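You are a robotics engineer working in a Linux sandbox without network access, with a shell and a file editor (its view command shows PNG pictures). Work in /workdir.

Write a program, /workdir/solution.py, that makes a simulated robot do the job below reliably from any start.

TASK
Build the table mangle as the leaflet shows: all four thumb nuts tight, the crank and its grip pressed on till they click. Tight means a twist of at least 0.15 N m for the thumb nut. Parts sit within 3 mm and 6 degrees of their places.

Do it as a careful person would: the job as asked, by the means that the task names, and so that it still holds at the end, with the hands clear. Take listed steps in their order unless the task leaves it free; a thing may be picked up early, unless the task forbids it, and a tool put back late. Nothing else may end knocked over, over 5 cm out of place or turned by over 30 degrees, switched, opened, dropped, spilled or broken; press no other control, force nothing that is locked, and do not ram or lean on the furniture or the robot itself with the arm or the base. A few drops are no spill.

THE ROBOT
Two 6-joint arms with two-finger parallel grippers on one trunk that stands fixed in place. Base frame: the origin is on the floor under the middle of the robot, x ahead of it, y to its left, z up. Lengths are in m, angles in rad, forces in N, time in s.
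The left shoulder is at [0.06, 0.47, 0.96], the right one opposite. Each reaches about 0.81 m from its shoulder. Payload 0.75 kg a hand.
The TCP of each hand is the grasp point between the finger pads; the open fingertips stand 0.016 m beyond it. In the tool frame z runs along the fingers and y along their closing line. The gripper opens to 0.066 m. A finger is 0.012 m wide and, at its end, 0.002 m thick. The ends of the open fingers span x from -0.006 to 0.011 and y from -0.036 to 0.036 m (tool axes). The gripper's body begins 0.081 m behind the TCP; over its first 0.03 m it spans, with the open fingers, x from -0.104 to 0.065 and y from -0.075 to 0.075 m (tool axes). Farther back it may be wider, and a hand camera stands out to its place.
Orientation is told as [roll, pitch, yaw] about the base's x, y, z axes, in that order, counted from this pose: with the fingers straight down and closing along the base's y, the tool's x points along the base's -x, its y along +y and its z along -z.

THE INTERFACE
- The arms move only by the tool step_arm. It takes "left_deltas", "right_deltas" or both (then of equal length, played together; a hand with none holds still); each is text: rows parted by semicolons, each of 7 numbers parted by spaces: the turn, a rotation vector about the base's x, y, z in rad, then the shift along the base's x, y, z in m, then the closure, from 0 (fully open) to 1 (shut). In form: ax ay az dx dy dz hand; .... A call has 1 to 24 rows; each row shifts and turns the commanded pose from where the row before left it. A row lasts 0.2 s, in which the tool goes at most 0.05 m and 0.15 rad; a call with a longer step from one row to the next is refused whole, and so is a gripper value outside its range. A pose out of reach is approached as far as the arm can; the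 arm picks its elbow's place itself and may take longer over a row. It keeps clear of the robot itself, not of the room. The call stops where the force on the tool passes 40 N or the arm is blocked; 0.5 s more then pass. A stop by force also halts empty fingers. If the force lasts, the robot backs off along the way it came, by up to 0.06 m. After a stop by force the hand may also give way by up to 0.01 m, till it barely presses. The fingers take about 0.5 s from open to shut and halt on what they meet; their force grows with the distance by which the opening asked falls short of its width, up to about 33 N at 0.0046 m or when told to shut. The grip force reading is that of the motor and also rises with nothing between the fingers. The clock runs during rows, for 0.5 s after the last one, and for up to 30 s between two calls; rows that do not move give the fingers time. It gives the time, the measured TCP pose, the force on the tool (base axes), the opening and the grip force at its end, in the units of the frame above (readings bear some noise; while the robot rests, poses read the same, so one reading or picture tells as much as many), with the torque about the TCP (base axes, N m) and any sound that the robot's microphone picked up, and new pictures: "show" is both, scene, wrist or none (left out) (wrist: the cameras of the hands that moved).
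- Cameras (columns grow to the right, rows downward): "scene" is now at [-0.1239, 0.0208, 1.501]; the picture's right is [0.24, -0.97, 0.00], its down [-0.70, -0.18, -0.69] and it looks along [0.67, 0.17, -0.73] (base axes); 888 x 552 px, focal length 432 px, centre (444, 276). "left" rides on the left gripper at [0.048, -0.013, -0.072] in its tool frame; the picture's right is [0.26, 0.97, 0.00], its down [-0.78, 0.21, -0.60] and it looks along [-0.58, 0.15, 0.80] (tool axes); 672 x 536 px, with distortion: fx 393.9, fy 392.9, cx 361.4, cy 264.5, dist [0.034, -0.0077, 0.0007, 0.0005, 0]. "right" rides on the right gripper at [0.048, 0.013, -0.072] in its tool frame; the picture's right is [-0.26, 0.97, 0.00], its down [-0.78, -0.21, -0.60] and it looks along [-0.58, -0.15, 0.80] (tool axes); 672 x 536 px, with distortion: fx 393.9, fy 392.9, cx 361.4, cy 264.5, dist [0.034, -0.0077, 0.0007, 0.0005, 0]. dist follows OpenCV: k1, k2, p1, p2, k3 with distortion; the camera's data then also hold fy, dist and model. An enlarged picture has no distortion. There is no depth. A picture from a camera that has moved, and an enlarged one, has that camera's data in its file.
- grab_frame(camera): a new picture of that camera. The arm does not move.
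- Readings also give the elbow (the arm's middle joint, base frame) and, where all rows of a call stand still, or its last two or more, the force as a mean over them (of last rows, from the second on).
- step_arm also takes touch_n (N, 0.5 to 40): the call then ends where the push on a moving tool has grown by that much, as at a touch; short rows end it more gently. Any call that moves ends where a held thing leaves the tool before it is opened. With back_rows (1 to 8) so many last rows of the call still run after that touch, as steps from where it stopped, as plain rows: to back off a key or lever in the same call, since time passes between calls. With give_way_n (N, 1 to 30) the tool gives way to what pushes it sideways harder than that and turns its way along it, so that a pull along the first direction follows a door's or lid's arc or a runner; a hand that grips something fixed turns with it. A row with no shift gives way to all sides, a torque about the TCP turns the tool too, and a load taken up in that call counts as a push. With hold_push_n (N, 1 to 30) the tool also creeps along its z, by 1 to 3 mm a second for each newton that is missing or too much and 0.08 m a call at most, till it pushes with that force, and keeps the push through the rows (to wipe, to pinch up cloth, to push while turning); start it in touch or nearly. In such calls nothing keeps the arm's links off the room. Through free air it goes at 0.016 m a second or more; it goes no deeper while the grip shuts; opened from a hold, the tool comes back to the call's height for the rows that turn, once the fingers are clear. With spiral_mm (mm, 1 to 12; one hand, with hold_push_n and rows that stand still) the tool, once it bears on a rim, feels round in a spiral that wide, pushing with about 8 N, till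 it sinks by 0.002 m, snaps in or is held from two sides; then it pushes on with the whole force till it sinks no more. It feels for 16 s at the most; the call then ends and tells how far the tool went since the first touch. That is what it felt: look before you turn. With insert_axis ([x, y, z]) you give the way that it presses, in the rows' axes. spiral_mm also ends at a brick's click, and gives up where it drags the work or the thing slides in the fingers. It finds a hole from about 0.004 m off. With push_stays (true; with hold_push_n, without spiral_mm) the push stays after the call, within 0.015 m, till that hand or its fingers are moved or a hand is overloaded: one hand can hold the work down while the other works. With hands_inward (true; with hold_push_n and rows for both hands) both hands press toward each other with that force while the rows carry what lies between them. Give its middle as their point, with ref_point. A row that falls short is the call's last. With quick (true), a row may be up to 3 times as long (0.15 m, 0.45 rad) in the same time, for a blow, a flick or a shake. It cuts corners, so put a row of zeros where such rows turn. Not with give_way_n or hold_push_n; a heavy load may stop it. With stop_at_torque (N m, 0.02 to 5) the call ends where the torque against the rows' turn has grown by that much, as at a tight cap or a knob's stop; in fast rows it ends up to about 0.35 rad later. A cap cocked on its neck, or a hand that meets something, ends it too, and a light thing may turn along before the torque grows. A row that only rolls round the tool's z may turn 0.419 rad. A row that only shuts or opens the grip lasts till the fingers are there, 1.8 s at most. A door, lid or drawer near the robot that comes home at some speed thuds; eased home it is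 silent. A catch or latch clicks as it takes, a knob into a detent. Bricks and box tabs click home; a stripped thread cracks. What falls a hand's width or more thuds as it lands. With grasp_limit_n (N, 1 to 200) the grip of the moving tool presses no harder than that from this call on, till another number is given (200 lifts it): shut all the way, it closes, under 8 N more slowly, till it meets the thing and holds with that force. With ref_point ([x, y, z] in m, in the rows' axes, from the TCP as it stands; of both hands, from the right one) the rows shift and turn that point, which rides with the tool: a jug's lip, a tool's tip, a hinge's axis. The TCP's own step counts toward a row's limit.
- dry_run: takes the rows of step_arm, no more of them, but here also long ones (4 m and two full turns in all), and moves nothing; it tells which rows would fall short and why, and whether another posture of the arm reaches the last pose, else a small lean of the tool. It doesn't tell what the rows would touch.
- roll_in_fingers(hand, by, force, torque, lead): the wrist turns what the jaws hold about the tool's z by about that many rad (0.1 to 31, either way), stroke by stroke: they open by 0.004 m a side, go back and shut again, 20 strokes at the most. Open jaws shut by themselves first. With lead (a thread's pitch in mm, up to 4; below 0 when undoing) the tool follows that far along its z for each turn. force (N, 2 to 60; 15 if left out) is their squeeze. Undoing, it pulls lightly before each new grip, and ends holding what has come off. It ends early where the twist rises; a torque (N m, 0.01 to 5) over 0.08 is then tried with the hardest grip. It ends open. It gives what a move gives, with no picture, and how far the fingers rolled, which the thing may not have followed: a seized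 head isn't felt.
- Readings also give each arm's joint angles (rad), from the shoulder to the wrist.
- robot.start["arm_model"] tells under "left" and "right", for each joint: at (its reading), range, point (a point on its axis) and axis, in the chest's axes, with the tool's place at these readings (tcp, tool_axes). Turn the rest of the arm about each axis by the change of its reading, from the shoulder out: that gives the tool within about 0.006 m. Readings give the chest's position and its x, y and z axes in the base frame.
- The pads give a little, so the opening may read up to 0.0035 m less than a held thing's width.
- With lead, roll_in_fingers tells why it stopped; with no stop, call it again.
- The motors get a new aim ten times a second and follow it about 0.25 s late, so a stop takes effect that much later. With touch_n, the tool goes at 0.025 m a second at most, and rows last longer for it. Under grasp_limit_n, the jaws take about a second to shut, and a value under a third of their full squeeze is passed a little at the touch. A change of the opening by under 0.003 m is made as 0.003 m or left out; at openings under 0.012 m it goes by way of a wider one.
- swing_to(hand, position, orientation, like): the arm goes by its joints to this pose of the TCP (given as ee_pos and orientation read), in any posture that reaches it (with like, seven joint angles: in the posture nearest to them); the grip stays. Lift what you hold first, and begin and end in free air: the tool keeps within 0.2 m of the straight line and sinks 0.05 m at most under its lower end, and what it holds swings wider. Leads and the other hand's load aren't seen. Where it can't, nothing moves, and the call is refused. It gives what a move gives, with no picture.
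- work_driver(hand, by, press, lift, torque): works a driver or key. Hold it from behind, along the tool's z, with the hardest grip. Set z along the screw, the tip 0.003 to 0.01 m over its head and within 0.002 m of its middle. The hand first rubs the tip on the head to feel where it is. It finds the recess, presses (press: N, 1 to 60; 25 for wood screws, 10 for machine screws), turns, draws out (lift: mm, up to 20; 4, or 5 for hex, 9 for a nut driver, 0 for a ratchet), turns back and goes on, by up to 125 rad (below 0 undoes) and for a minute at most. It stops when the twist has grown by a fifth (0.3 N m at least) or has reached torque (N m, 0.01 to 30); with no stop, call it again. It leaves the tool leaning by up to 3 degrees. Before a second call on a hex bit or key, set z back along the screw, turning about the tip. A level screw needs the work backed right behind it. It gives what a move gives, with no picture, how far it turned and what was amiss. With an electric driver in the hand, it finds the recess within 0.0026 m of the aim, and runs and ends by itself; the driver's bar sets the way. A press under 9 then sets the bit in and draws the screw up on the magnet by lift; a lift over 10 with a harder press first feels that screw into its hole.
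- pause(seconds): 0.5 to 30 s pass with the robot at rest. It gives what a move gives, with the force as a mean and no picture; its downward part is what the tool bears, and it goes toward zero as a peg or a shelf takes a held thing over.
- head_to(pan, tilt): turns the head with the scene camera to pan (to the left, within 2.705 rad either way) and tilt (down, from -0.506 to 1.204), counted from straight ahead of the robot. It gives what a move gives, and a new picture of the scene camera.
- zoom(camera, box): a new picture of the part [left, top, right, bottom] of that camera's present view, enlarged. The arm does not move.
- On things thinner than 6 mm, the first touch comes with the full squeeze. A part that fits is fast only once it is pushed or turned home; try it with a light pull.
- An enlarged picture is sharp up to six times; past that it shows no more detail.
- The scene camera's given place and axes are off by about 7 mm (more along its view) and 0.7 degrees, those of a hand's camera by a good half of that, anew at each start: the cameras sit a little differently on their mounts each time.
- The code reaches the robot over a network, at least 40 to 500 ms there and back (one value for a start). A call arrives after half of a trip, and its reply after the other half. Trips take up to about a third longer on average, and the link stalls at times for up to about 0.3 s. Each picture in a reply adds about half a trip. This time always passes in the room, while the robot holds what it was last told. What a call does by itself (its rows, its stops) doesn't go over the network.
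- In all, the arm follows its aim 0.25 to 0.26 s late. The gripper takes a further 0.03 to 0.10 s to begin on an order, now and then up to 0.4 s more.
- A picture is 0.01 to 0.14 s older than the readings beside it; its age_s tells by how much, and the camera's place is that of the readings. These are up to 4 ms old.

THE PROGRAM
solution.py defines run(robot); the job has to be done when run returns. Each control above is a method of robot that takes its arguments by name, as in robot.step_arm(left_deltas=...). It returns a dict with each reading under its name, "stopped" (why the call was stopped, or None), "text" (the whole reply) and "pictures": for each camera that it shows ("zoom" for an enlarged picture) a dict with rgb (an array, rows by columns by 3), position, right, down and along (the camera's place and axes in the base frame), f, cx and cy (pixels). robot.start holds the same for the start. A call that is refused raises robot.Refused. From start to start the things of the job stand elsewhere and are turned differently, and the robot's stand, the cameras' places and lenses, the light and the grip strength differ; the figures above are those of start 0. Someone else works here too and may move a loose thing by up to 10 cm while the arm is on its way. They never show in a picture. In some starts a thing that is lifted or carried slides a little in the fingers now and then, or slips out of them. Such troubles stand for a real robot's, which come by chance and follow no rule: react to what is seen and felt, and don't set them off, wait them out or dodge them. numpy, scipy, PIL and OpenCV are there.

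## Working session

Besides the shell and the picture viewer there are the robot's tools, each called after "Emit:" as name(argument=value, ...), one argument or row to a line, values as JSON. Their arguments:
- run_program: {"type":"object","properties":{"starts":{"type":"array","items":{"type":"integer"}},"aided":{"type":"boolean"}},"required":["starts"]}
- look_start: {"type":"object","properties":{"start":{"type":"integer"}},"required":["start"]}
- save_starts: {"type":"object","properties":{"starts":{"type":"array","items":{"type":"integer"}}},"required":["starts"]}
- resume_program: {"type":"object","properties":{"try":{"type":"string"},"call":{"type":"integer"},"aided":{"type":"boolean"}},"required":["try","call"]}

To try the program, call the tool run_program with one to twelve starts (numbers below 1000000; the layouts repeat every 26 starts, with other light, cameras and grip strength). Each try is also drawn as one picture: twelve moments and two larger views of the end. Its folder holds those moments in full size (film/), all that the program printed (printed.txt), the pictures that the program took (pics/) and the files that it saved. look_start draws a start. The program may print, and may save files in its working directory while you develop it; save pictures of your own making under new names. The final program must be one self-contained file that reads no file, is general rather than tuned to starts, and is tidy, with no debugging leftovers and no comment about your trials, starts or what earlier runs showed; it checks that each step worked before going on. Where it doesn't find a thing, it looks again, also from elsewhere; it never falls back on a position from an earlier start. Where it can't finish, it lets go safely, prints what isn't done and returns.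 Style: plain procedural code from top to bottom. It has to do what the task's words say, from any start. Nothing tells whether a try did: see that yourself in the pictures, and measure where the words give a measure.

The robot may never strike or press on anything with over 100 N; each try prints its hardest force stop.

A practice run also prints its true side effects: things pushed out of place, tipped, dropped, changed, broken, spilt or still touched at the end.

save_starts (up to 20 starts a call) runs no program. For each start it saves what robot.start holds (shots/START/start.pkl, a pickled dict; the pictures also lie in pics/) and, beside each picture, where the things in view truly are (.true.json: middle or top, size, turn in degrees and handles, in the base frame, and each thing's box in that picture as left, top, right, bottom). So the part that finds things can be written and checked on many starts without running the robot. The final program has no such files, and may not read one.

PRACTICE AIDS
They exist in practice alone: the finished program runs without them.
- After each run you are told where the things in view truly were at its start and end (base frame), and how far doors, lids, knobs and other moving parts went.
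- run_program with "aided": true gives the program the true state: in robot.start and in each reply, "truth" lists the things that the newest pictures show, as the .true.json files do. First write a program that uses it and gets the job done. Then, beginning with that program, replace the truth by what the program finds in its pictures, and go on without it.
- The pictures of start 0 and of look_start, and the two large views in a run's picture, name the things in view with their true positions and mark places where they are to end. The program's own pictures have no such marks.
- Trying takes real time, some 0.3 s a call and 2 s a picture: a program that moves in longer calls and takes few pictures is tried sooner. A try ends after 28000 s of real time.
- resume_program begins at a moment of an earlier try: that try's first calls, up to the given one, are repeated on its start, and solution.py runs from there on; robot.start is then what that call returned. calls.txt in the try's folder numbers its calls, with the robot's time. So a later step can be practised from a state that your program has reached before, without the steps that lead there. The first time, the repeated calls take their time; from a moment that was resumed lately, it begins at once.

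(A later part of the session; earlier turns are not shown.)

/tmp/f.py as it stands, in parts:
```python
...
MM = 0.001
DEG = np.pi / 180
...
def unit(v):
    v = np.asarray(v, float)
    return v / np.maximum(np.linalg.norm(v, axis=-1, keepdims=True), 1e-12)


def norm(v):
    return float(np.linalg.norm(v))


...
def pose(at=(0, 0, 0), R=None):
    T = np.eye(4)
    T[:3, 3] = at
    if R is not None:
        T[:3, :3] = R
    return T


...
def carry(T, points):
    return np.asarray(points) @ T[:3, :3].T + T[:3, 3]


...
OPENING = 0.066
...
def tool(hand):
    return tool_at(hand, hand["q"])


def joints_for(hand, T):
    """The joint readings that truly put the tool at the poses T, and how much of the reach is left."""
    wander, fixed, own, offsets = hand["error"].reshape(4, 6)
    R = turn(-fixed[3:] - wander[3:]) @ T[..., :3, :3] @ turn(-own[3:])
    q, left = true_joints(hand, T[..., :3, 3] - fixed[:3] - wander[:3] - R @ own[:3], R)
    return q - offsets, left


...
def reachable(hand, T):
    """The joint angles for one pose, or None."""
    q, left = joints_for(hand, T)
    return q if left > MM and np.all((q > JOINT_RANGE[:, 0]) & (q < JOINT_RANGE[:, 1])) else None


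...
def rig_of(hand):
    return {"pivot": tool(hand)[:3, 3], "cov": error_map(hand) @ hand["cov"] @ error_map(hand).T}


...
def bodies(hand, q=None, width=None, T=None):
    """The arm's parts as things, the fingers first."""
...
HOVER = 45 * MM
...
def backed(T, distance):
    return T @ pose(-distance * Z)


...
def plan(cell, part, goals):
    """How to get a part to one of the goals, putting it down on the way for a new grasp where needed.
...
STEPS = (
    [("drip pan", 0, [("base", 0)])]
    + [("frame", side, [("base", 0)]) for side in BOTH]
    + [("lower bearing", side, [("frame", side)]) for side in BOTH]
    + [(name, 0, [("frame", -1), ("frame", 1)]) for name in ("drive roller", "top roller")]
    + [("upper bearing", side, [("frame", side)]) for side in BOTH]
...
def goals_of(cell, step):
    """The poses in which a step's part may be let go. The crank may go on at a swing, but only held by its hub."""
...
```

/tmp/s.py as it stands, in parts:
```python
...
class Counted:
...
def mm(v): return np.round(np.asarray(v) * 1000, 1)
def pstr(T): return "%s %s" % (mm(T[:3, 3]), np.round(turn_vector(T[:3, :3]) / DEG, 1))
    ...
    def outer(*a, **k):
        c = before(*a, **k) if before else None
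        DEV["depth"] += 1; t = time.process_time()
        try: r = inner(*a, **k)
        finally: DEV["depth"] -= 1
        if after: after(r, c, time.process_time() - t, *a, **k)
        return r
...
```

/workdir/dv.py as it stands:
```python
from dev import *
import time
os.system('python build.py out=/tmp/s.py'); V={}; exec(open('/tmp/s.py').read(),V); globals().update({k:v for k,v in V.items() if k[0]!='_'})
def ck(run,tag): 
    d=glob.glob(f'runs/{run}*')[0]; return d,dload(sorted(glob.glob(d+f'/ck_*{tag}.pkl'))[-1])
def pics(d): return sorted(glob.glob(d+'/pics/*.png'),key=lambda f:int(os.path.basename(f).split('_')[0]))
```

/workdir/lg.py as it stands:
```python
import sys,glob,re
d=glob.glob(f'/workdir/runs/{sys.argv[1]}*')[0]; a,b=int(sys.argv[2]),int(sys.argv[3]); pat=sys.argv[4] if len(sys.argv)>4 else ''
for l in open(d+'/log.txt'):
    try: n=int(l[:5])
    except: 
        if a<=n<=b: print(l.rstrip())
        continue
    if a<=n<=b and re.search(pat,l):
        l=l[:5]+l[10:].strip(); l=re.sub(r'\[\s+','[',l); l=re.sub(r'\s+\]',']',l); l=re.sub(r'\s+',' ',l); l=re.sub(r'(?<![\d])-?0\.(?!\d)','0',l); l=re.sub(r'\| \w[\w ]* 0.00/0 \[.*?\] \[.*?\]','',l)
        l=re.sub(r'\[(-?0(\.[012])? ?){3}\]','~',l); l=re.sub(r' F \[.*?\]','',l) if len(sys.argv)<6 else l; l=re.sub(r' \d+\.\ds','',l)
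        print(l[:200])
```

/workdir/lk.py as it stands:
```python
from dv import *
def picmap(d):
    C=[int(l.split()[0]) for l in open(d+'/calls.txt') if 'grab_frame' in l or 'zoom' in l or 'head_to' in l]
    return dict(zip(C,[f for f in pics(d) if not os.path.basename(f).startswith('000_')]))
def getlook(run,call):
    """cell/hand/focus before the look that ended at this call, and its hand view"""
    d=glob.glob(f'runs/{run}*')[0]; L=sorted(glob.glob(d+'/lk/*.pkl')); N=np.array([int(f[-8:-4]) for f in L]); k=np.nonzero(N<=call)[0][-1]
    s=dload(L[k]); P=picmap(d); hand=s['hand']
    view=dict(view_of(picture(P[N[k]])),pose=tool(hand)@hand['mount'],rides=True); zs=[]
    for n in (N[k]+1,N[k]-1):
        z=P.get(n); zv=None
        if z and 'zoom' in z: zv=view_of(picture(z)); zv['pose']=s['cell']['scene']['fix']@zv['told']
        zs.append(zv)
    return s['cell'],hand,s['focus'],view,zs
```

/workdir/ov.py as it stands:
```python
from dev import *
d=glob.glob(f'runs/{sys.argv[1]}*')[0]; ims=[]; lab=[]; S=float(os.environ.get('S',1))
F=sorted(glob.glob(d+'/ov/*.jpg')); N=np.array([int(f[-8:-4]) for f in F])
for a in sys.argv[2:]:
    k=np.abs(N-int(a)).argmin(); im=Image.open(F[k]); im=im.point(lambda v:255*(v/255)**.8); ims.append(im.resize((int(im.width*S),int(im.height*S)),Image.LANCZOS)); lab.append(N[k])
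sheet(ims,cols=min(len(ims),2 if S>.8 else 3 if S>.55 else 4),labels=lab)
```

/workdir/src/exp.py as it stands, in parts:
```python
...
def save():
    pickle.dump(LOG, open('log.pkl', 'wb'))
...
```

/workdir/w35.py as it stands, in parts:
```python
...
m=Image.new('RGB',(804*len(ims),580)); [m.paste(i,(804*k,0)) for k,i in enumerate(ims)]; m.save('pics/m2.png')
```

```bash
cd /workdir && cat > w88.py <<'E'
from lk import *
import sys
for run,calls in (('041_start338',(153,169,196,440,472,482)),):
  for c in calls:
    cell,hand,focus,view,zs=getlook(run,c); q,left=joints_for(hand,tool(hand)); print(c,np.round(q,2).tolist(),mm(left),pstr(tool(hand)),np.sqrt(rig_of(hand)['cov'].diagonal())*np.r_[[1e3]*3,[57.3]*3],hand['error'][18:]/DEG,mm(hand['error'][:3]),mm(hand['error'][6:9]),mm(hand['shoulder']))
E
python w88.py; S=.62 python ov.py 041_start338 153 169 196 242; rm -rf ov lk log.txt; for d in runs/038_start286 runs/039_start336 runs/041_start360 runs/041_start328; do grep -A3 "STEP 1 " $d/log.txt | cut -c1-170; grep "STEP 2 " $d/log.txt; done; sed -n 1,81p src/25_parts.py
```

```text
153 [0.82, 0.82, 0.92, -0.71, 0.93, 1.14] 39.5 [-29.5 -94.5 183.4] [  1.7 132.3  -0.4] [3.1 2.4 2.6 0.6 0.6 0.6] [ 0.7 -0.  -0.1 -2.4 -1.  -0.4] [ 0.1 -0.   0.1] [-3.4 -4.4  2.8] [-549.3  321.9  206. ]
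169 [0.82, 0.83, 1.0, -0.77, 0.86, 1.23] 47.9 [-31.6 -93.6 159.4] [  1.7 131.5  -1.1] [2.3 2.6 2.1 0.5 0.5 0.5] [ 0.7 -0.  -0.2 -2.4 -1.  -0.3] [-0.3  0.   0.2] [-3.5 -4.1  2.5] [-549.3  321.9  206. ]
196 [0.82, 0.84, 1.01, -0.8, 0.84, 1.26] 48.9 [-31.  -94.6 155.9] [  2.  130.4  -0.9] [2.3 2.7 2.1 0.5 0.6 0.5] [ 0.8 -0.  -0.2 -2.5 -1.  -0.3] [-0.7  0.   0.4] [-3.7 -3.8  2.3] [-549.3  321.9  206. ]
440 [0.78, 0.82, 0.99, -0.3, 0.54, 0.49] 46.0 [ -41.4 -156.7  171.1] [ 35.2 127.2 -17.5] [2.5 2.8 2.6 0.6 0.6 0.6] [ 0.8  0.  -0.3 -2.5 -1.  -0.4] [-0.8  0.2  0.3] [-4.3 -3.   2.2] [-549.3  321.9  206. ]
472 [0.79, 0.9, 1.0, -0.47, 0.46, 0.66] 47.4 [ -35.8 -161.7  122.3] [ 34.6 126.1 -15.8] [1.  0.9 0.9 0.2 0.2 0.2] [ 0.8 -0.  -0.3 -2.5 -0.9 -0.4] [ 0.7 -0.1 -0.3] [-3.8 -3.5  1.9] [-549.3  321.9  206. ]
482 [0.79, 0.89, 0.96, -0.37, 0.55, 0.55] 43.5 [ -38.4 -156.7  128.8] [ 35.7 129.2 -14.3] [1.2 1.2 1.2 0.3 0.3 0.3] [ 0.8 -0.  -0.2 -2.5 -0.9 -0.4] [ 0.6 -0.2 -0.2] [-3.8 -3.5  1.9] [-549.3  321.9  206. ]
 130  220  === STEP 1 ('frame', -1) real 327 cpu 46
 130  220  plan frame [  5.  330.3   0. ] [ 0.1 -0.1 -0. ] 0.0s left cost 3.7 n1 w16 z@pick [ 6.  0. -8.] z@stop [ 6. -0. -8.] goal
 130  220  plan frame [  5.1 255.7   0.1] [ 0.2 -0.2  0.4] 0.0s left cost 3.4 n1 w16 z@pick [ 9.  0. -5.] z@stop [ 9. -0. -5.] goal
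 130  220  PICK
 160  270  === STEP 2 ('frame', 1) real 398 cpu 53
 156  279  === STEP 1 ('frame', -1) real 384 cpu 59
 156  279  plan frame [  4.9 330.3   0. ] [ 0.1 -0.1 -0. ] 0.2s left cost 10.1 n2 w16 z@pick [ 6.  0. -8.] z@stop [ 6. -3. -8.] [ -95. -155.    0.]
 156  279  plan frame [  4.9 255.    0.1] [-0.  -0.1  0.1] 0.0s left cost 3.4 n1 w16 z@pick [ 9.  0. -5.] z@stop [ 9. -0. -5.] goal
 156  279  PICK
 201  363  === STEP 2 ('frame', 1) real 504 cpu 69
  71  138  === STEP 1 ('frame', -1) real 265 cpu 45
  71  138  plan frame [  5.1 255.    0.2] [-0.  -0.1 -0. ] 0.0s left cost 0.2 n1 w16 z@pick [ 3. -0. -9.] z@stop [ 3. -0. -9.] goal
  71  138  plan frame [  5.1 330.    0.1] [ 0.  -0.1  0. ] 0.0s left cost 0.2 n1 w16 z@pick [ 3.  0. -9.] z@stop [ 3. -0. -9.] goal
  71  138  PICK
 109  192  === STEP 2 ('frame', 1) real 347 cpu 51
  85  168  === STEP 1 ('frame', -1) real 301 cpu 56
  85  168  plan frame [  4.9 255.6   0.2] [ 0.2 -0.1  0.6] 0.0s left cost 0.7 n1 w16 z@pick [ 3.  0. -9.] z@stop [ 3. -0. -9.] goal
  85  168  plan frame [  4.8 330.2   0.1] [ 0.  -0.   0.1] 0.0s left cost 0.7 n1 w16 z@pick [ 3.  0. -9.] z@stop [ 3. -0. -9.] goal
  85  168  PICK
 122  228  === STEP 2 ('frame', 1) real 396 cpu 63


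# ---------------------------------------------------------------- what is known of each kind of part

def spins(axis, count):
    return [turn(axis * 2 * np.pi * k / count) for k in range(count)]


def around(axis, centres, width, depth, cost=0.0):
    """Pinches across a cylinder, from all sides."""
    return [(centre, R @ X, width, depth, cost) for centre in centres for R in spins(axis, 24)[:12]]


# count; colour; the turns that leave it looking the same; the directions that point down when it
# lies stably; where its holder keeps it; and its pinches: middle (mm), closing line, width (mm), how
# far the fingertips pass that middle (mm), cost.
KINDS = {
    "drip pan": dict(
        count=1, colour="steel", same=spins(Z, 2), downs=[-Z], homes=[],
        pinches=[((s * 48.3, y, 11), X, 1.4, 2, abs(y) / 60) for s in BOTH for y in (-55, -28, 0, 28, 55)]
        + [((x, s * 77.3, 11), Y, 1.4, 2, 0.7 + abs(x) / 60) for s in BOTH for x in (-25, 0, 25)]),
    "frame": dict(
        count=2, colour="green", same=spins(Z, 2), downs=[-Z, Y], homes=[spot(5.2, y, 0) for y in (255, 330)],
        pinches=[((s * 21, 0, z), Y, 16, 2, cost) for s in BOTH for z, cost in ((110, 0), (95, 0.2))]
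        + [((s * 22.3, 0, 85), X, 27.4, 3, 5) for s in BOTH]),
    "lower bearing": dict(
        count=2, colour="brass", same=spins(Z, 2), downs=[-Z, Z, Y, X], homes=[],
        pinches=[((0, 0, 8.5), Y, 27.2, 1, 0), ((0, 0, 9.5), X, 16.1, 1, 1), ((0, 0, 5), Y, 27.2, 1, 0.5)]
        + [((s * 10, 0, 13), Y, 27.2, 1, 2) for s in BOTH] + [((0, s * 11, 12), X, 32, 1, 2.5) for s in BOTH]),
    "upper bearing": dict(
        count=2, colour="cream", same=spins(Z, 2), downs=[-Z, Y, X], homes=[],
        pinches=[((0, 0, 14), Y, 27.2, 1, 0), ((0, 0, 16), X, 16.1, 1, 1), ((0, 0, 18), Y, 27.2, 1, 0.7)]
        + [((s * 10, 0, 14), Y, 27.2, 1, 2) for s in BOTH] + [((0, s * 11, 14), X, 32, 1, 2.5) for s in BOTH]),
    "drive roller": dict(
        count=1, colour="blue", same=spins(Y, 24), axis=Y, downs=[-Z], homes=[spot(-191.2, 0, 24)],
        pinches=[pinch for y in (-28, -14, 0, 14, 28) for pinch in around(Y, [(0, y, 0)], 40, 5, abs(y) / 25)]),
    "top roller": dict(
        count=1, colour="cream", same=spins(Y, 24), axis=Y, downs=[-Z], homes=[spot(-121.2, 0, 24)],
        pinches=[pinch for y in (-28, -14, 0, 14, 28) for pinch in around(Y, [(0, y, 0)], 40, 5, abs(y) / 25)]),
    "buffer": dict(
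        count=2, colour="red", same=spins(Z, 2) + [turn(np.pi * X), turn(np.pi * Y)], downs=[-Z, X, Y], homes=[],
        pinches=[((0, 0, 8.8), Y, 27.8, 1, 0), ((0, 0, 8.8), X, 15.8, 1, 0.3), ((0, 0, 8.8), Z, 17.6, 1, 0.3)]),
    "top bar": dict(
        count=1, colour="green", same=spins(Z, 2), downs=[-Z], homes=[],
        pinches=[((0, y, 15), X, 16, 1, abs(y) / 25) for y in (-30, -15, 0, 15, 30)]),
    "thumb nut": dict(
        count=4, colour="black", same=spins(Z, 24), axis=Z, downs=[-Z, Z, X], homes=[],
        pinches=around(Z, [(0, 0, 9)], 21.6, 1.5)),
    "crank": dict(
        count=1, colour="steel", same=[np.eye(3)], downs=[unit([1, 0, -0.076]), unit([-1, 0, -0.076]), Y],
        homes=[spot(35.3, -347, 0, np.column_stack([-Y, -Z, X]))],
        pinches=around(Y, [(0, -11, 0)], 22, 2.5) + around(Y, [(0, -7, 0)], 22, 2.5, 0.4) + around(Y, [(0, -4.5, 0)], 22, 2.5, 1)
        + around(Y, [PIN - 9.3 * Y], 8, 1.5, 2.5) + [((0, -18, -22), X, 13.2, 2, 2), ((0, -18, -24), Y, 7.3, 3, 2)]),
    "grip": dict(
        count=1, colour="red", same=spins(Y, 24), axis=Y, downs=[-Z, Y], homes=[],
        pinches=around(Y, [(0, -22, 0)], 22, 2.5) + around(Y, [(0, -29, 0)], 22, 2.5, 0.4)),
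}


def thing_at(name, T, **more):
    return dict(name=name, shape=SHAPES[name], pose=T, **more)


def centred(name, R, middle):
    """The pose of a part that is turned by R and has its middle at the given point."""
    return pose(middle - R @ SHAPES[name]["middle"], R)


def lying_turns(name, count):
    """The orientations in which a part lies stably, count to a full turn about the vertical."""
    kind = KINDS[name]
    return [yaw @ turn_between(down, -Z) for down in kind["downs"]
            for yaw in spins(Z, count)[:1 if abs(kind.get("axis", 0 * Z) @ down) > 0.9 else count]]


def turn_apart(name, A, B):
    """The angle between two orientations of a part, its symmetry aside."""
    kind = KINDS[name]
    if "axis" in kind:
        return angle_between(A @ kind["axis"], B @ kind["axis"])
    return min(norm(turn_vector(A.T @ B @ same)) for same in kind["same"])
```

View /workdir/pics/m.png

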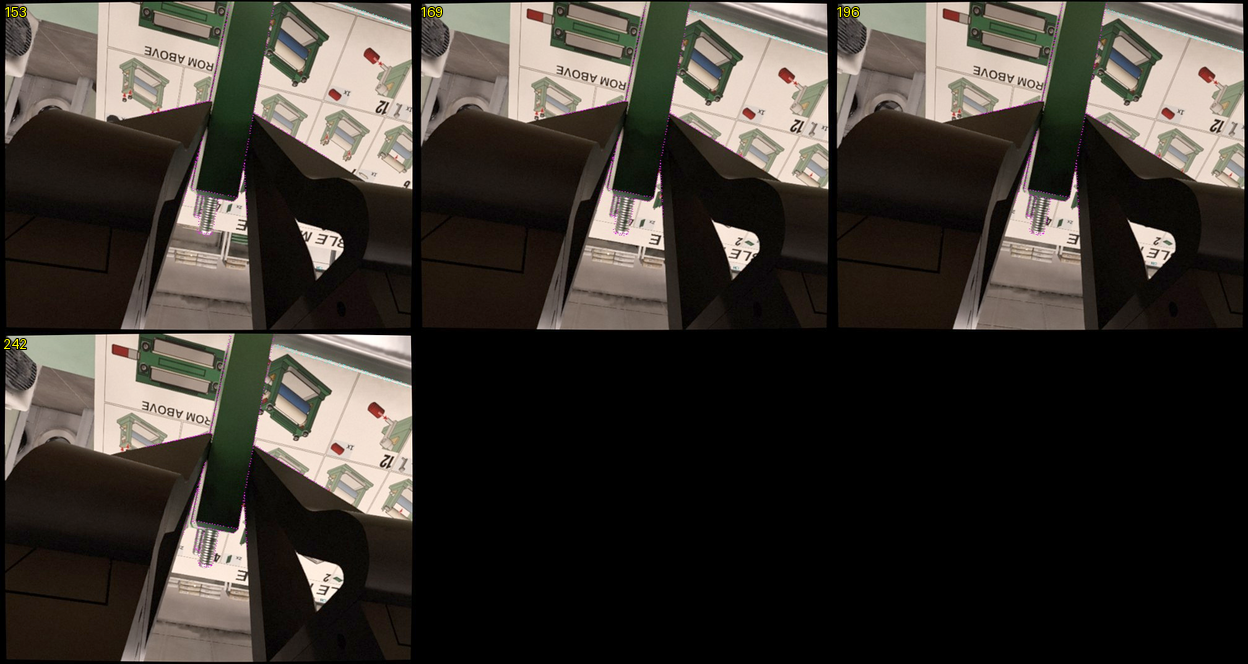

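```bash
cd /workdir && for d in runs/038_start286 runs/039_start336 runs/041_start360 runs/041_start328 runs/041_start321 runs/041_start325 runs/041_start329; do echo $d stops $(grep -c STOPPED $d/log.txt); grep "=== STEP" $d/log.txt | awk '{printf "%s:%s ",$5,$1}'; echo; done; grep -B3 -A2 STOPPED runs/041_start321/log.txt | cut -c1-150; grep -n "STOPPED" runs/038_start286/log.txt runs/039_start336/log.txt | cut -c1-100; awk '/STEP 16/{f=1} f' runs/038_start286/log.txt | grep "plan\|STEP\|= False\|= True\|swing" | grep -v "line_up\|confirm\|reach_for" | cut -c1-170 | head -70
```

```text
runs/038_start286 stops 2
0:24 1:130 2:160 3:196 4:237 5:278 6:331 7:390 8:437 9:473 10:540 11:629 16:688 17:1784 
runs/039_start336 stops 8
0:24 1:156 2:201 3:240 4:346 5:389 6:474 7:532 8:597 9:635 10:739 11:791 12:852 13:1304 14:1476 
runs/041_start360 stops 0
0:25 1:71 2:109 3:164 4:195 5:235 6:287 7:339 8:379 9:429 10:476 11:538 12:588 13:688 14:789 15:898 16:1007 17:1137 18:1260 
runs/041_start328 stops 1
0:24 1:85 2:122 3:164 4:220 5:265 6:318 7:369 8:405 9:439 10:534 11:598 12:653 13:793 14:877 15:1023 16:1145 17:1501 18:1733 
runs/041_start321 stops 6
0:23 1:81 2:122 3:156 4:187 5:275 6:336 7:389 8:428 9:458 10:536 11:614 12:658 13:757 14:855 15:955 16:1045 17:1156 18:1216 
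runs/041_start325 stops 3
0:23 1:87 2:117 3:152 4:209 5:271 6:324 7:384 8:433 9:466 10:533 11:587 12:643 13:757 14:850 15:948 16:1039 17:1203 18:1267 
runs/041_start329 stops 0
0:24 1:89 2:129 3:164 4:207 5:247 6:301 7:353 8:388 9:425 10:490 11:584 12:633 13:741 14:838 15:937 16:1036 17:1101 18:1222 
 195  336  PICK
 195  336   REACH_FOR
 196  340    fingers 66.0 -> 65.9 0.1
 198  346     STOPPED step_arm stopped in row 12 (left hand): the force on the tool passed its limit at 40 N (the readings are from after the stop); t
 199  347    move l 23 by [ 73.6  74.5 -13.2] miss [ 9.2  3.2 37.3] F [-2.2, -0.5, 1.2] 
 199  347   reach_for = False
--
 199  347  PICK
 199  347   REACH_FOR
 200  348    fingers 66.0 -> 65.9 0.0
 203  357      STOPPED step_arm stopped in row 3 (left hand): the force on the tool passed its limit at 40 N (the readings are from after the stop); t
 204  358     move l 3 by [-14.7  29.7 -31.5] miss [ 13.9 -28.4  31.3] F [-23.8, -4.1, -0.3] 
 204  358    move l 29 by [-13.7   1.5 -38. ] miss [ 13.9 -28.4  31.3] F [-23.8, -4.1, -0.3] 
--
 211  376  PICK
 211  376   REACH_FOR
 212  380    fingers 66.0 -> 65.9 0.0
 214  386     STOPPED step_arm stopped in row 12 (left hand): the force on the tool passed its limit at 40 N (the readings are from after the stop); t
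 215  387    move l 23 by [ 73.3  74.7 -14.8] miss [ 8.8  2.7 37.6] F [17.0, 3.4, 2.6] 
 215  387   reach_for = False
--
 215  387  PICK
 215  387   REACH_FOR
 216  388    fingers 66.0 -> 65.9 0.1
 219  398      STOPPED step_arm stopped in row 4 (left hand): the force on the tool passed its limit at 44 N (the readings are from after the stop); t
 220  398     move l 3 by [-11.5  23.  -30.2] miss [ 11.7 -21.9  29.4] F [-16.0, -3.5, 1.3] 
 220  398    move l 29 by [-13.4   1.8 -38.4] miss [ 11.7 -21.9  29.4] F [-16.0, -3.5, 1.3] 
--
 227  416  PICK
 227  416   REACH_FOR
 228  421    fingers 66.0 -> 65.9 0.0
 230  427     STOPPED step_arm stopped in row 12 (left hand): the force on the tool passed its limit at 40 N (the readings are from after the stop); t
 231  428    move l 23 by [ 74.8  74.6 -14.5] miss [10.1  2.1 38.6] F [-5.1, -1.2, -0.2] 
 231  428   reach_for = False
--
 231  428  PICK
 231  428   REACH_FOR
 232  429    fingers 66.0 -> 65.9 0.0
 235  438      STOPPED step_arm stopped in row 4 (left hand): the force on the tool passed its limit at 50 N (the readings are from after the stop); t
 236  439     move l 3 by [-14.1  28.4 -32.8] miss [ 10.5 -20.7  30.5] F [-19.4, -3.9, 1.1] 
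 236  439    move l 29 by [-14.6   2.2 -39.9] miss [ 10.5 -20.7  30.5] F [-19.4, -3.9, 1.1] 
runs/038_start286/log.txt:1730:1733 2174     STOPPED step_arm stopped in row 4 (right hand): the for
runs/038_start286/log.txt:1758:1771 2234     STOPPED step_arm stopped in row 6 (right hand): the arm
runs/039_start336/log.txt:477: 411  742      STOPPED step_arm stopped in row 4 (left hand): the forc
runs/039_start336/log.txt:481: 417  748        STOPPED step_arm stopped in row 3 (left hand): the fo
runs/039_start336/log.txt:485: 422  753      STOPPED step_arm stopped in row 3 (left hand): the forc
runs/039_start336/log.txt:1274:1199 2894       STOPPED step_arm stopped in row 4 (left hand): the he
runs/039_start336/log.txt:1298:1218 2926       STOPPED step_arm stopped in row 5 (left hand): the he
runs/039_start336/log.txt:1309:1227 2940       STOPPED step_arm stopped in row 5 (left hand): the he
runs/039_start336/log.txt:1320:1238 2958       STOPPED step_arm stopped in row 6 (left hand): the he
runs/039_start336/log.txt:1382:1298 3158       STOPPED step_arm stopped in row 6 (left hand): the he
 688 1102  === STEP 16 ('crank', 0) real 1778 cpu 163
 688 1102  plan crank [ 109.1 -345.     1.1] [-121.6  -33.5 -100.3] 1.6s right cost 21.6 n2 w7 z@pick [ 5.  3. -8.] z@stop [-4.  7. -6.] [-166.8 -143.2   11. ]
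 696 1121  plan crank [ 109.  -344.7    1.3] [-121.4  -33.1 -100.6] 1.5s right cost 22.4 n2 w7 z@pick [ 5.  3. -8.] z@stop [-4.  7. -6.] [-166.8 -143.2   11. ]
 707 1150  pick = True
 707 1150  plan crank [ 108.9 -344.6   41.4] [-122.3  -34.1  -99. ] 1.3s right cost 19.0 n2 w7 z@pick [ 5.  3. -8.] z@stop [-4.  7. -6.] [-166.8 -143.2   11. ]
 717 1171  plan crank [-167.4 -142.4   11. ] [-44.5 -77.1 -48. ] 1.3s right cost 11.1 n1 w22 z@pick [ 4.  0. -9.] z@stop [ 8.  3. -5.] goal
 737 1203  pick = True
 737 1203  plan crank [-168.1 -142.9   54.5] [-45.  -77.3 -47.2] 0.8s right cost 8.6 n1 w22 z@pick [ 4.  0. -9.] z@stop [ 8.  4. -5.] goal
 767 1233    ease_on = True
 802 1264    ease_on = True
 879 1340    ease_on = False
 946 1402    ease_on = False
1011 1463    ease_on = False
1067 1513     ease_on = False
1140 1581     ease_on = False
1193 1628     ease_on = False
1249 1679     ease_on = False
1302 1725     ease_on = False
1382 1804     ease_on = False
1431 1846     ease_on = False
1434 1847    push_on = False
1434 1847   insert = False
1434 1847  fit_part = False
1434 1847  plan crank [  -6.1 -152.7   62.7] [   1.5 -134.4    0.5] 2.5s right cost 19.0 n2 w22 z@pick [ 9.  0. -5.] z@stop [  2.   0. -10.] [-168.4 -212.    11. ]
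1444 1867  plan crank [-168.8 -207.4   11. ] [  0.  -85.7   0. ] 1.4s right cost 12.2 n1 w22 z@pick [ 2.  3. -9.] z@stop [ 8.  3. -5.] goal
1459 1889  pick = True
1459 1889  plan crank [-168.4 -206.1   55.7] [  0.1 -86.1   0.3] 0.7s right cost 9.3 n1 w22 z@pick [ 2.  3. -9.] z@stop [ 8.  4. -5.] goal
1491 1922    ease_on = False
1525 1951    ease_on = True
1552 1975    ease_on = False
1584 2002    ease_on = True
1618 2031    ease_on = True
1657 2064     ease_on = True
1663 2068    push_on = True
1663 2068   insert = True
1672 2085   swing -136.6 -> 3.3 0.53 5.7s hub [   2.2 -114.    75.5] base [ 0.5 -0.1  0. ] [-0.   0.1 -0.2]
1777 2245   press_home = True
1784 2262   swing 2.0 -> -2.3 0.70 5.9s hub [   0.2 -110.5   75.7] base [0.7 1.  0. ] [-0.   0.1 -0.1]
1784 2262  fit_part = True
1784 2262  === STEP 17 ('grip', 0) real 4033 cpu 335
1784 2262  hang_crank = True
1784 2262  plan grip [-182.8 -362.    11.4] [ -0.   -0.1 101.9] 0.2s right cost 6.3 n1 w22 z@pick [-3. -3. -9.] z@stop [ 7.  3. -7.] goal
1810 2306  pick = True
1810 2306  plan grip [-185.7 -365.6   52.9] [  0.5   0.6 101.9] 0.1s right cost 5.1 n1 w22 z@pick [-3. -3. -9.] z@stop [ 7.  3. -7.] goal
1839 2336    ease_on = True
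1873 2366    ease_on = False
1904 2392    ease_on = False
    if not do_step(cell, STEPS[index]):
```

```bash
cd /workdir && python lg.py 041_start321 187 262 | cut -c1-200 | head -90; grep -h STOPPED runs/041_start325/log.txt runs/041_start328/log.txt | cut -c1-200; sed -n 1,94p src/20_models.py | grep -n "platform\|palm\|wrist\|forearm\|upper arm\|table\|leaflet" 
```

```text
 187 look l [-0.2 0.1 0.4] [-0.3 0.1 0] | lower bea 0.78/80 [0.1 0.1 1.6] ~
 187 seated True [0.8 -95.1 53.7] ~ seat [0.6 -95.3 52.2] ~
 187 fit_part = True
 187 === STEP 4 ('lower bearing', 1) real 539 cpu 70
 187 plan lower bearing [80.8 321.7 -4.6] [-26.3 13.4 -54.5] left cost 2.3 n1 w27 z@pick [-3. -4. -9.] z@stop [-2. 0 -10.] goal
 187 STUDY
 187 SCOUT
 189 move l 30 by [103.9 465.9 -59.3] miss [1. -0.4 2.8]
 190 fingers 66.0 -> 65.9 0.0
 191 look l [0.1 0 1.3] ~
 191 scout = dict
 191 SCOUT
 192 move l 11 by [-42.2 -55.9 -1.8] miss [0.8 0.2 -0.5]
 193 look l [-0.3 -0.2 0] ~
 193 scout = dict
 193 SCOUT
 194 move l 12 by [-7.9 -48. -24.8] miss [-0.4 -0.3 -2.1]
 195 look l [0.1 0.3 0.5] ~
 195 scout = dict
 195 found lower bearing [80.5 321.3 -3.9] [-26.2 13.6 -54.7] r0.54 lean
 195 find missing []
 195 plan lower bearing [80.5 321.3 -3.9] [-26.2 13.6 -54.7] left cost 2.0 n1 w27 z@pick [-3. -4. -9.] z@stop [2. 0 -10.] goal
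 195 PICK
 195 REACH_FOR
 196 fingers 66.0 -> 65.9 0.1
 198 STOPPED step_arm stopped in row 12 (left hand): the force on the tool passed its limit at 40 N (the readings are from after the stop); the commanded pose is now the measured one
 199 move l 23 by [73.6 74.5 -13.2] miss [9.2 3.2 37.3]
 199 reach_for = False
 199 pick = False
 199 plan lower bearing [80.5 321.3 -3.9] [-26.2 13.6 -54.7] left cost 2.1 n1 w27 z@pick [-3. -4. -9.] z@stop [-2. 0 -10.] goal
 199 PICK
 199 REACH_FOR
 200 fingers 66.0 -> 65.9 0.0
 203 STOPPED step_arm stopped in row 3 (left hand): the force on the tool passed its limit at 40 N (the readings are from after the stop); the commanded pose is now the measured one
 204 move l 3 by [-14.7 29.7 -31.5] miss [13.9 -28.4 31.3]
 204 move l 29 by [-13.7 1.5 -38.] miss [13.9 -28.4 31.3]
 204 reach_for = False
 204 pick = False
 204 plan lower bearing [80.5 321.3 -3.9] [-26.2 13.6 -54.7] left cost 3.0 n1 w27 z@pick [-3. -4. -9.] z@stop [2. 0 -10.] goal
 204 STUDY
 204 SCOUT
 206 move l 31 by [-34.2 52.9 8.9] miss [5.7 1. 11.8]
 207 look l [-0.2 0 1.] [0 -0.3 0.1]
 207 scout = dict
 207 SCOUT
 208 move l 11 by [-47. -57. -10.6] miss [0.2 -0.9 0.6]
 209 look l [0.3 0.1 -0.1] ~
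 209 scout = dict
 209 SCOUT
 210 move l 12 by [-8.2 -47.2 -25.9] miss [0.9 0.1 -0.8]
 211 look l [-0.2 0.1 0.4] ~
 211 scout = dict
 211 found lower bearing [80.3 321.3 -3.8] [15.9 30.9 121.1] r0.53 lean
 211 find missing []
 211 plan lower bearing [80.3 321.3 -3.8] [15.9 30.9 121.1] left cost 2.0 n1 w27 z@pick [-3. -4. -9.] z@stop [2. 0 -10.] goal
 211 PICK
 211 REACH_FOR
 212 fingers 66.0 -> 65.9 0.0
 214 STOPPED step_arm stopped in row 12 (left hand): the force on the tool passed its limit at 40 N (the readings are from after the stop); the commanded pose is now the measured one
 215 move l 23 by [73.3 74.7 -14.8] miss [8.8 2.7 37.6]
 215 reach_for = False
 215 pick = False
 215 plan lower bearing [80.3 321.3 -3.8] [15.9 30.9 121.1] left cost 2.1 n1 w27 z@pick [-3. -4. -9.] z@stop [-2. 0 -10.] goal
 215 PICK
 215 REACH_FOR
 216 fingers 66.0 -> 65.9 0.1
 219 STOPPED step_arm stopped in row 4 (left hand): the force on the tool passed its limit at 44 N (the readings are from after the stop); the commanded pose is now the measured one
 220 move l 3 by [-11.5 23. -30.2] miss [11.7 -21.9 29.4]
 220 move l 29 by [-13.4 1.8 -38.4] miss [11.7 -21.9 29.4]
 220 reach_for = False
 220 pick = False
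 220 plan lower bearing [80.3 321.3 -3.8] [15.9 30.9 121.1] left cost 3.0 n1 w27 z@pick [-3. -4. -9.] z@stop [2. 0 -10.] goal
 220 STUDY
 220 SCOUT
 222 move l 31 by [-32.1 46.3 10.8] miss [5.4 1.9 11.8]
 223 look l [-0.4 0.2 1.] ~
 223 scout = dict
 223 SCOUT
 224 move l 11 by [-46.4 -58.1 -10.6] miss [-0.2 -0.7 -0.1]
 225 look l [0.6 -0.1 0] ~
 225 scout = dict
 225 SCOUT
 226 move l 12 by [-8.3 -47.2 -25.4] miss [-0.6 0.1 -1.2]
 227 look l ~ ~
 227 scout = dict
 227 found lower bearing [80.4 321.3 -3.8] [16.1 30.8 121.] r0.54 lean
 227 find missing []
 227 plan lower bearing [80.4 321.3 -3.8] [16.1 30.8 121.] left cost 3.0 n1 w27 z@pick [-3. -4. -9.] z@stop [2. 0 -10.] goal
 227 PICK
 227 REACH_FOR
 168  338     STOPPED step_arm stopped in row 4 (left hand): the held thing left the tool; the commanded pose is now the measured one
 225  460    STOPPED step_arm stopped in row 8 (left hand): the held thing left the tool; the commanded pose is now the measured one
1062 2287    STOPPED step_arm stopped in row 6 (right hand): the held thing left the tool; the commanded pose is now the measured one
 182  328    STOPPED step_arm stopped in row 6 (left hand): the held thing left the tool; the commanded pose is now the measured one
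83:    "table": shape([block((-236, 330), span(388), (-40, -10))], spacing=8),
84:    "leaflet": shape([solid([(x + back, y, z) for x, z in ((84, -10), (176, 288)) for y in (-232, 204) for back in (0, 40)])], spacing=8),
85:    "palm": shape([block((-36, 40), span(76), (-94, -66)), block((42, 66), span(12), (-91, -68)), block((-28, 28), span(28), (-140, -94)),
88:    "wrist": shape([block(span(38), span(36), (-222, -135))], spacing=6),
89:    "forearm": shape([block(span(30), span(38), (-110, 15)), block(span(27), span(30), (-300, -110))], spacing=8),
90:    "upper arm": shape([block((-65, 35), span(45), (0, 340))], spacing=12),
91:    "platform": shape([block((-300, 183), span(700), (-170, -124))] + [rod(72, (-124, 25), at=(60, s * 470, 0)) for s in BOTH], spacing=8),
```

View /workdir/runs/041_start321/film.png

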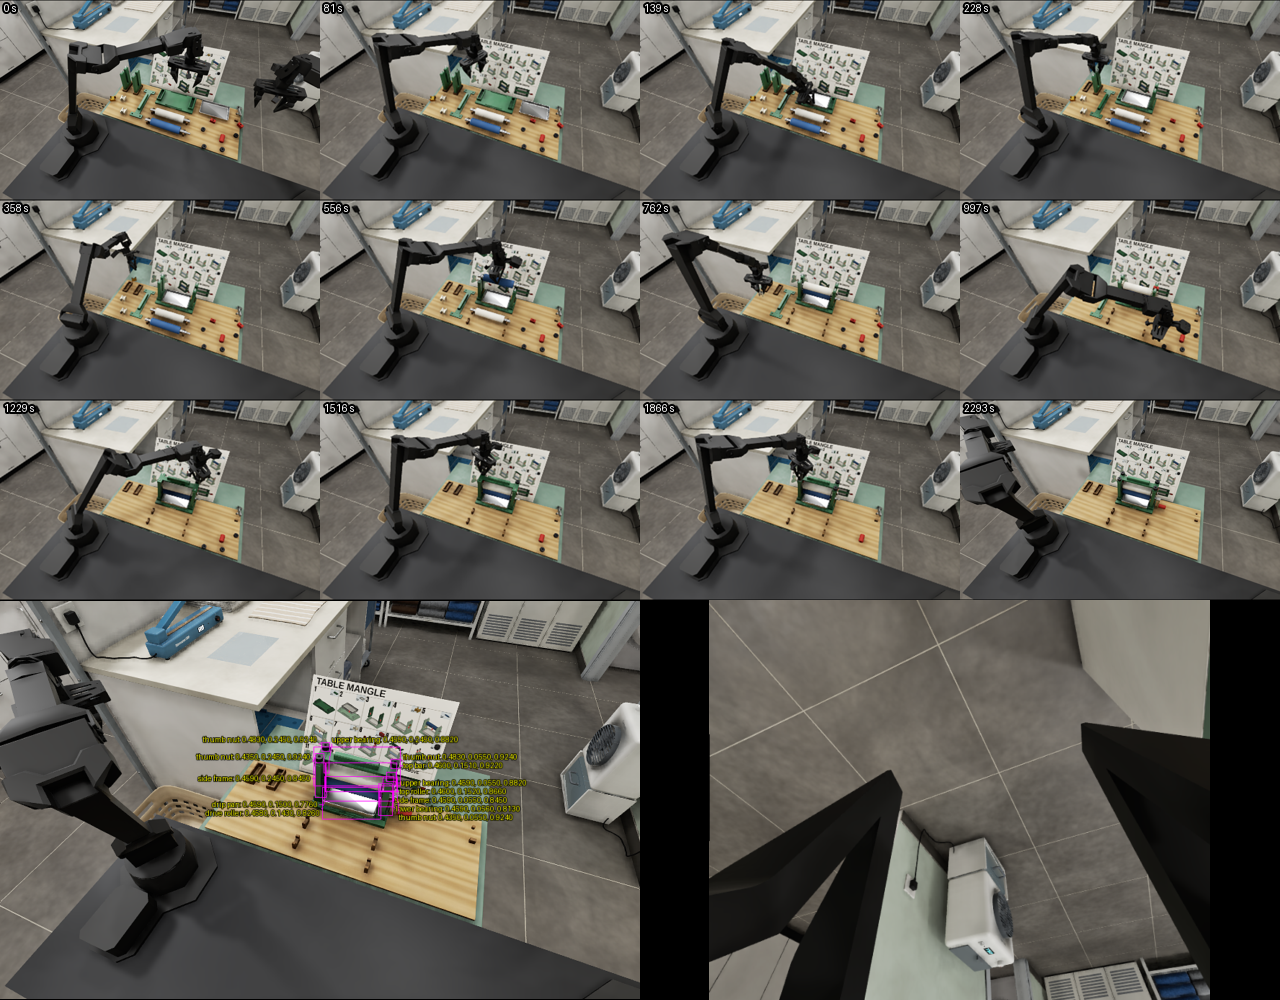

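```bash
cd /workdir && cat > w89.py <<'E'
from lk import *
from PIL import Image
ims=[]
for run in ('041_start321','041_start338','041_start360','041_start328'):
    d=glob.glob(f'runs/{run}*')[0]; f=[p for p in pics(d) if 'scene' in p and not os.path.basename(p).startswith('000')][0]
    ims.append(np.array(Image.open(f).convert('RGB'))[:330,:560]); print(f)
Image.fromarray(np.vstack([np.hstack(ims[:2]),np.hstack(ims[2:])])).resize((1680,990),Image.LANCZOS).save('pics/m.png')
E
python w89.py; sed -n 60,94p src/20_models.py; grep -n "screens_of(cell)\[\|screens_of(cell, hand)\[" src/*.py | wc -l; grep -n "def in_view" -A8 src/*.py; grep -n "def gap_to" -A22 src/*.py
```

```text
runs/041_start321/pics/005_scene.png
runs/041_start338/pics/005_scene.png
runs/041_start360/pics/005_scene.png
runs/041_start328/pics/005_scene.png
        [square(span(37.6), span(9.5, s * 95), 36.01) for s in BOTH], spacing=1.5),
    "drip pan": pan(),
    "frame": shape([block(span(36), span(8), (0, 36))] + [frame_leg(s) for s in BOTH]
                   + [rod(3, (143, 158), at=(s * 24, 0, 0), bevels=(0, 0.9)) for s in BOTH], spacing=1.0),
    "lower bearing": shape(
        [block(span(8.05), span(13.6), (0, 15.9))]
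        + [block((s * 8.05, s * 16), (t * 8.6, t * 13.6), (0, 15.9)) for s in BOTH for t in BOTH]
        + [block((s * 8.6, s * 16), (t * 8.6, t * 13.6), (15.9, 22.7), top=1.2) for s in BOTH for t in BOTH], spacing=0.7),
    "upper bearing": shape(
        [block(span(8.05), span(13.6), (6.8, 22.8)), rod(3, (22.8, 31.8), bevels=(0, 0.9))]
        + [block((s * 8.05, s * 16), (t * 8.6, t * 13.6), (6.8, 22.8)) for s in BOTH for t in BOTH]
        + [block((s * 8.6, s * 16), (t * 8.6, t * 13.6), (0, 6.8), foot=1.2) for s in BOTH for t in BOTH], spacing=0.7),
    "drive roller": roller(1),
    "top roller": roller(0),
    "buffer": shape([block(span(7.9), span(13.9), (0, 17.6))], [hole(3.85, (0, 0, 17.6), Z), hole(3.85, (0, 0, 0), -Z)], spacing=0.7),
    "top bar": shape(
        [block(span(35.8), (s * 83.2, s * 106.9), (0, 7.8)) for s in BOTH]
        + [block(span(14.7), span(83.2), (0, 7.7)), block(span(8), span(60), (7.7, 25.8), top=2.1)],
        [hole(3.95, (s * 24, t * 95, 7.8), Z) for s in BOTH for t in BOTH], spacing=1.2),
    "thumb nut": shape([rod(8.05, (0, 3.8)), rod(10.8, (3.8, 14.9))], [hole(3.95, (0, 0, 14.9), Z), hole(3.95, (0, 0, 0), -Z)], spacing=0.7),
    "crank": crank(),
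    "grip": shape([rod(11, (-40.3, 0), Y, bevels=(3.05, 0))], [hole(5.2, (0, 0, 0), Y)], spacing=0.7),
    "crank with grip": crank(rod(11, (-41, -1), Y, PIN, (3, 0))),
    "table": shape([block((-236, 330), span(388), (-40, -10))], spacing=8),
    "leaflet": shape([solid([(x + back, y, z) for x, z in ((84, -10), (176, 288)) for y in (-232, 204) for back in (0, 40)])], spacing=8),
    "palm": shape([block((-36, 40), span(76), (-94, -66)), block((42, 66), span(12), (-91, -68)), block((-28, 28), span(28), (-140, -94)),
                   solid([(x, y, z) for y in span(29) for x, z in ((-28, -108), (-28, -125), (-66, -128), (-106, -107), (-93, -83), (-55, -100))])],
                  spacing=4),
    "wrist": shape([block(span(38), span(36), (-222, -135))], spacing=6),
    "forearm": shape([block(span(30), span(38), (-110, 15)), block(span(27), span(30), (-300, -110))], spacing=8),
    "upper arm": shape([block((-65, 35), span(45), (0, 340))], spacing=12),
    "platform": shape([block((-300, 183), span(700), (-170, -124))] + [rod(72, (-124, 25), at=(60, s * 470, 0)) for s in BOTH], spacing=8),
    "left finger": finger(1),
    "right finger": finger(-1),
}
12
src/30_vision.py:122:def in_view(view, thing):
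src/30_vision.py-123-    local, radius = carry(inverse(view["pose"]), middle_of(thing)), thing["shape"]["radius"]
src/30_vision.py-124-    low, high = -view["centre"] / view["f"], (view["valid"].shape[::-1] - view["centre"]) / view["f"]
src/30_vision.py-125-    return bool(np.all(local[:2] - low * local[2] > -radius * np.hypot(1, low)) and np.all(high * local[2] - local[:2] > -radius * np.hypot(1, high)))
src/30_vision.py-126-
src/30_vision.py-127-
src/30_vision.py-128-def match(views, things, others=(), rig=None, reaches=(10, 4), steps=None, gap=5.0):
src/30_vision.py-129-    """Moves things till their edges lie on those in the pictures, each as far as its "cov" allows.
src/30_vision.py-130-
src/10_math.py:210:def gap_to(thing, others, limit):
src/10_math.py-211-    for other in others:
src/10_math.py-212-        limit = gap_between(thing, other, max(limit, 0.0)) if limit > 0 else limit
src/10_math.py-213-    return limit
```

View /workdir/pics/m.png

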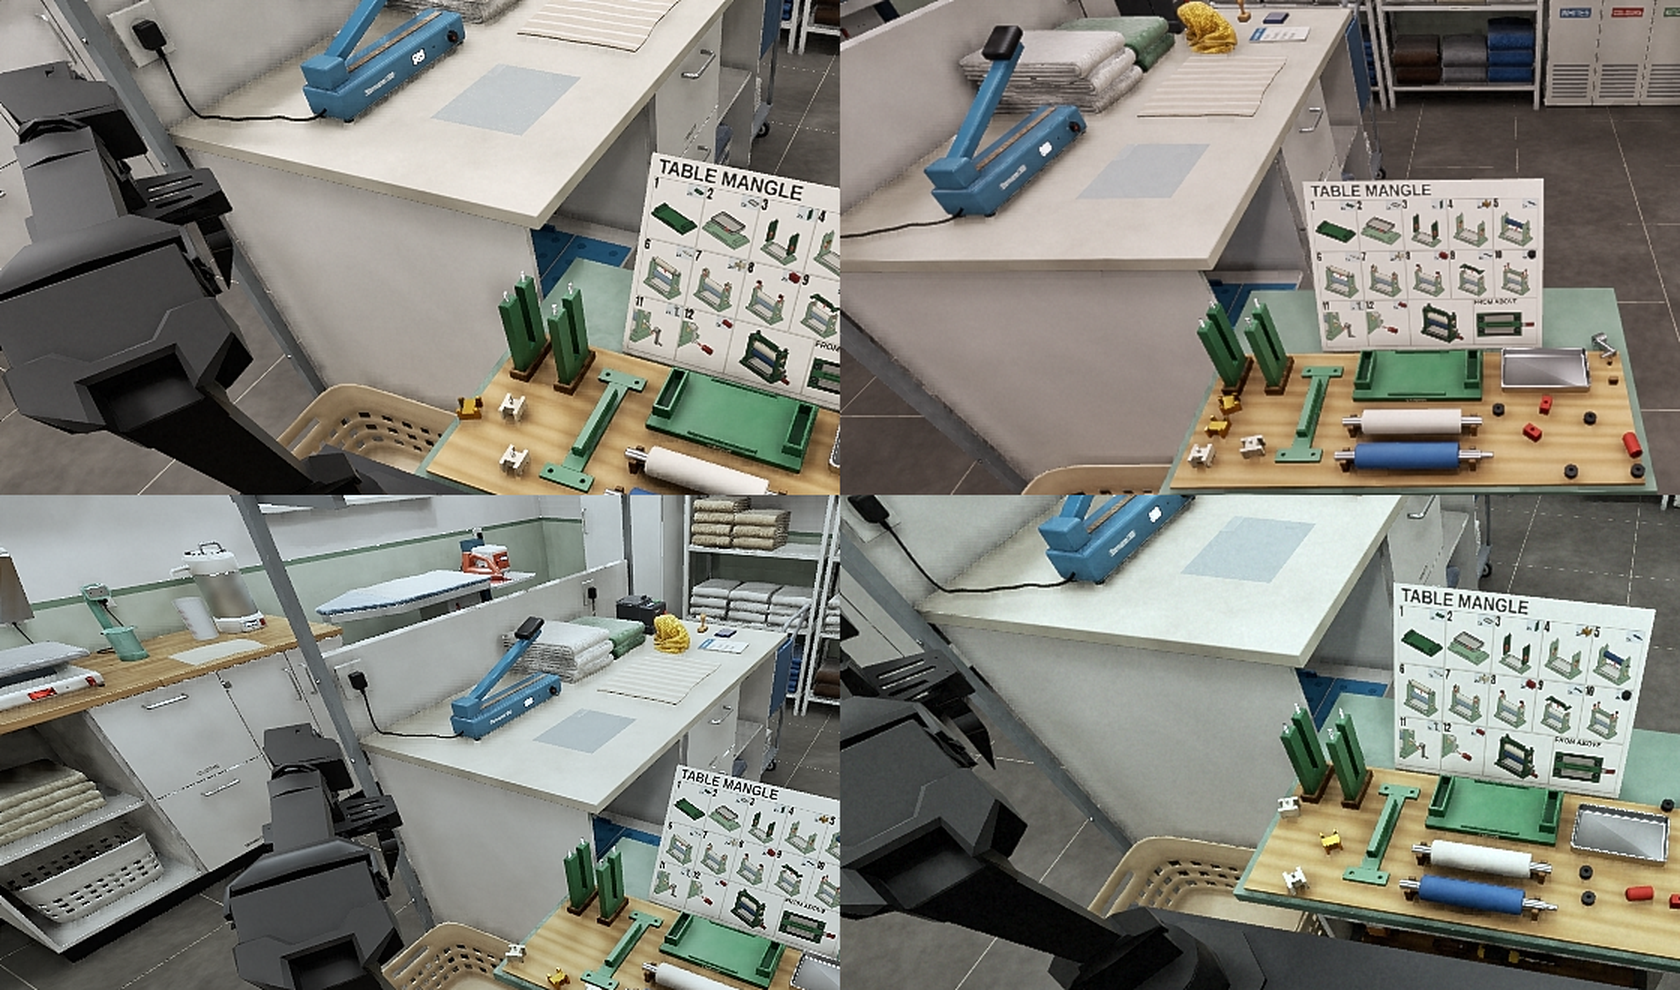

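```bash
cd /workdir && cat > w89.py <<'E'
from lk import *
PX={'corner':[(537,218),(1213-840,261),(597,808-495),(1302-840,656-495)],'backleft':[(170,130),None,(360,745-495),(917-840,608-495)],'far':[None,(1350-840,9),(787,632-495),None]}
cams=[]
for run in ('041_start321','041_start338','041_start360','041_start328'):
    d,c=ck(run,'s00'); cams.append(c['cell']['scene'])
for name,px in PX.items():
    A=np.zeros((3,3)); b=np.zeros(3); rays=[]
    for cam,p in zip(cams,px):
        if p is None: continue
        r=unit(cam['pose'][:3,:3]@np.r_[((np.array(p)+.5)/1.5-.5-cam['centre'])/cam['f'],1]); o=cam['pose'][:3,3]; M=np.eye(3)-np.outer(r,r); A+=M; b+=M@o; rays.append((o,r,M))
    x=np.linalg.solve(A,b); print(name,mm(x),[round(norm(M@(x-o))*1e3,1) for o,r,M in rays],[mm(o+r*(0.15-o[2])/r[2]) for o,r,M in rays])
cell,hand,focus,view,zs=getlook('041_start321',195); part=[t for t in cell['things'] if t['name']=='lower bearing' and not t.get('mounted')][0]
d,c=ck('041_start321','s04'); 
r=plan(cell,part,goals_of(cell,STEPS[4])); T=backed(part['pose']@r['grasp'],HOVER); print(pstr(T),np.round(T[:3,:3].T,2))
T=pose(np.array([9.2,3.2,37.3])*MM)@T
for b in bodies(hand,reachable(hand,T),OPENING,T):
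    C=carry(b['pose'],b['shape']['corners']); print(b['name'],mm(C.min(0)),mm(C.max(0)),mm(C[np.argmax(C@[1,1,-.3])]))
E
python w89.py; rm -rf ov lk log.txt
```

```text
corner [176.7 385.5 135.4] [4.4, 4.6, 2.9, 3.0] [array([162. , 378.8, 150. ]), array([150.4, 366.9, 150. ]), array([151.9, 370.3, 150. ]), array([161.7, 374.4, 150. ])]
backleft [ 260.5 1291.2   78. ] [4.1, 8.6, 4.6] [array([ 173.4, 1145. ,  150. ]), array([ 148.2, 1116.4,  150. ]), array([ 167.7, 1141.6,  150. ])]
far [1906.8  429.4  103.6] [3.7, 3.7] [array([1701.7,  383.7,  150. ]), array([1737.2,  388.5,  150. ])]
[103.  345.7  55.8] [ -76.3 -151.9   45.3] [[-0.6  0.8 -0.2]
 [ 0.7  0.5 -0.5]
 [-0.3 -0.4 -0.9]]
left finger [126.6 357.4  61.4] [195.2 428.7 139.5] [165.4 428.7 118.4]
right finger [ 60.7 314.1  93.7] [119.4 377.5 188.9] [ 89.5 377.5 167.9]
palm [ 50.7 297.6 107.7] [229.8 455.8 232. ] [169.6 455.8 131.9]
wrist [100.8 357.8 186.7] [225.4 487.4 308.4] [178.1 487.4 261.9]
forearm [-130.2  334.9  222.7] [195.2 480.2 349.5] [176.8 480.2 278. ]
upper arm [-425.4  269.1  170.4] [-61.  426.2 381.3] [-78.6 426.2 287.4]
```

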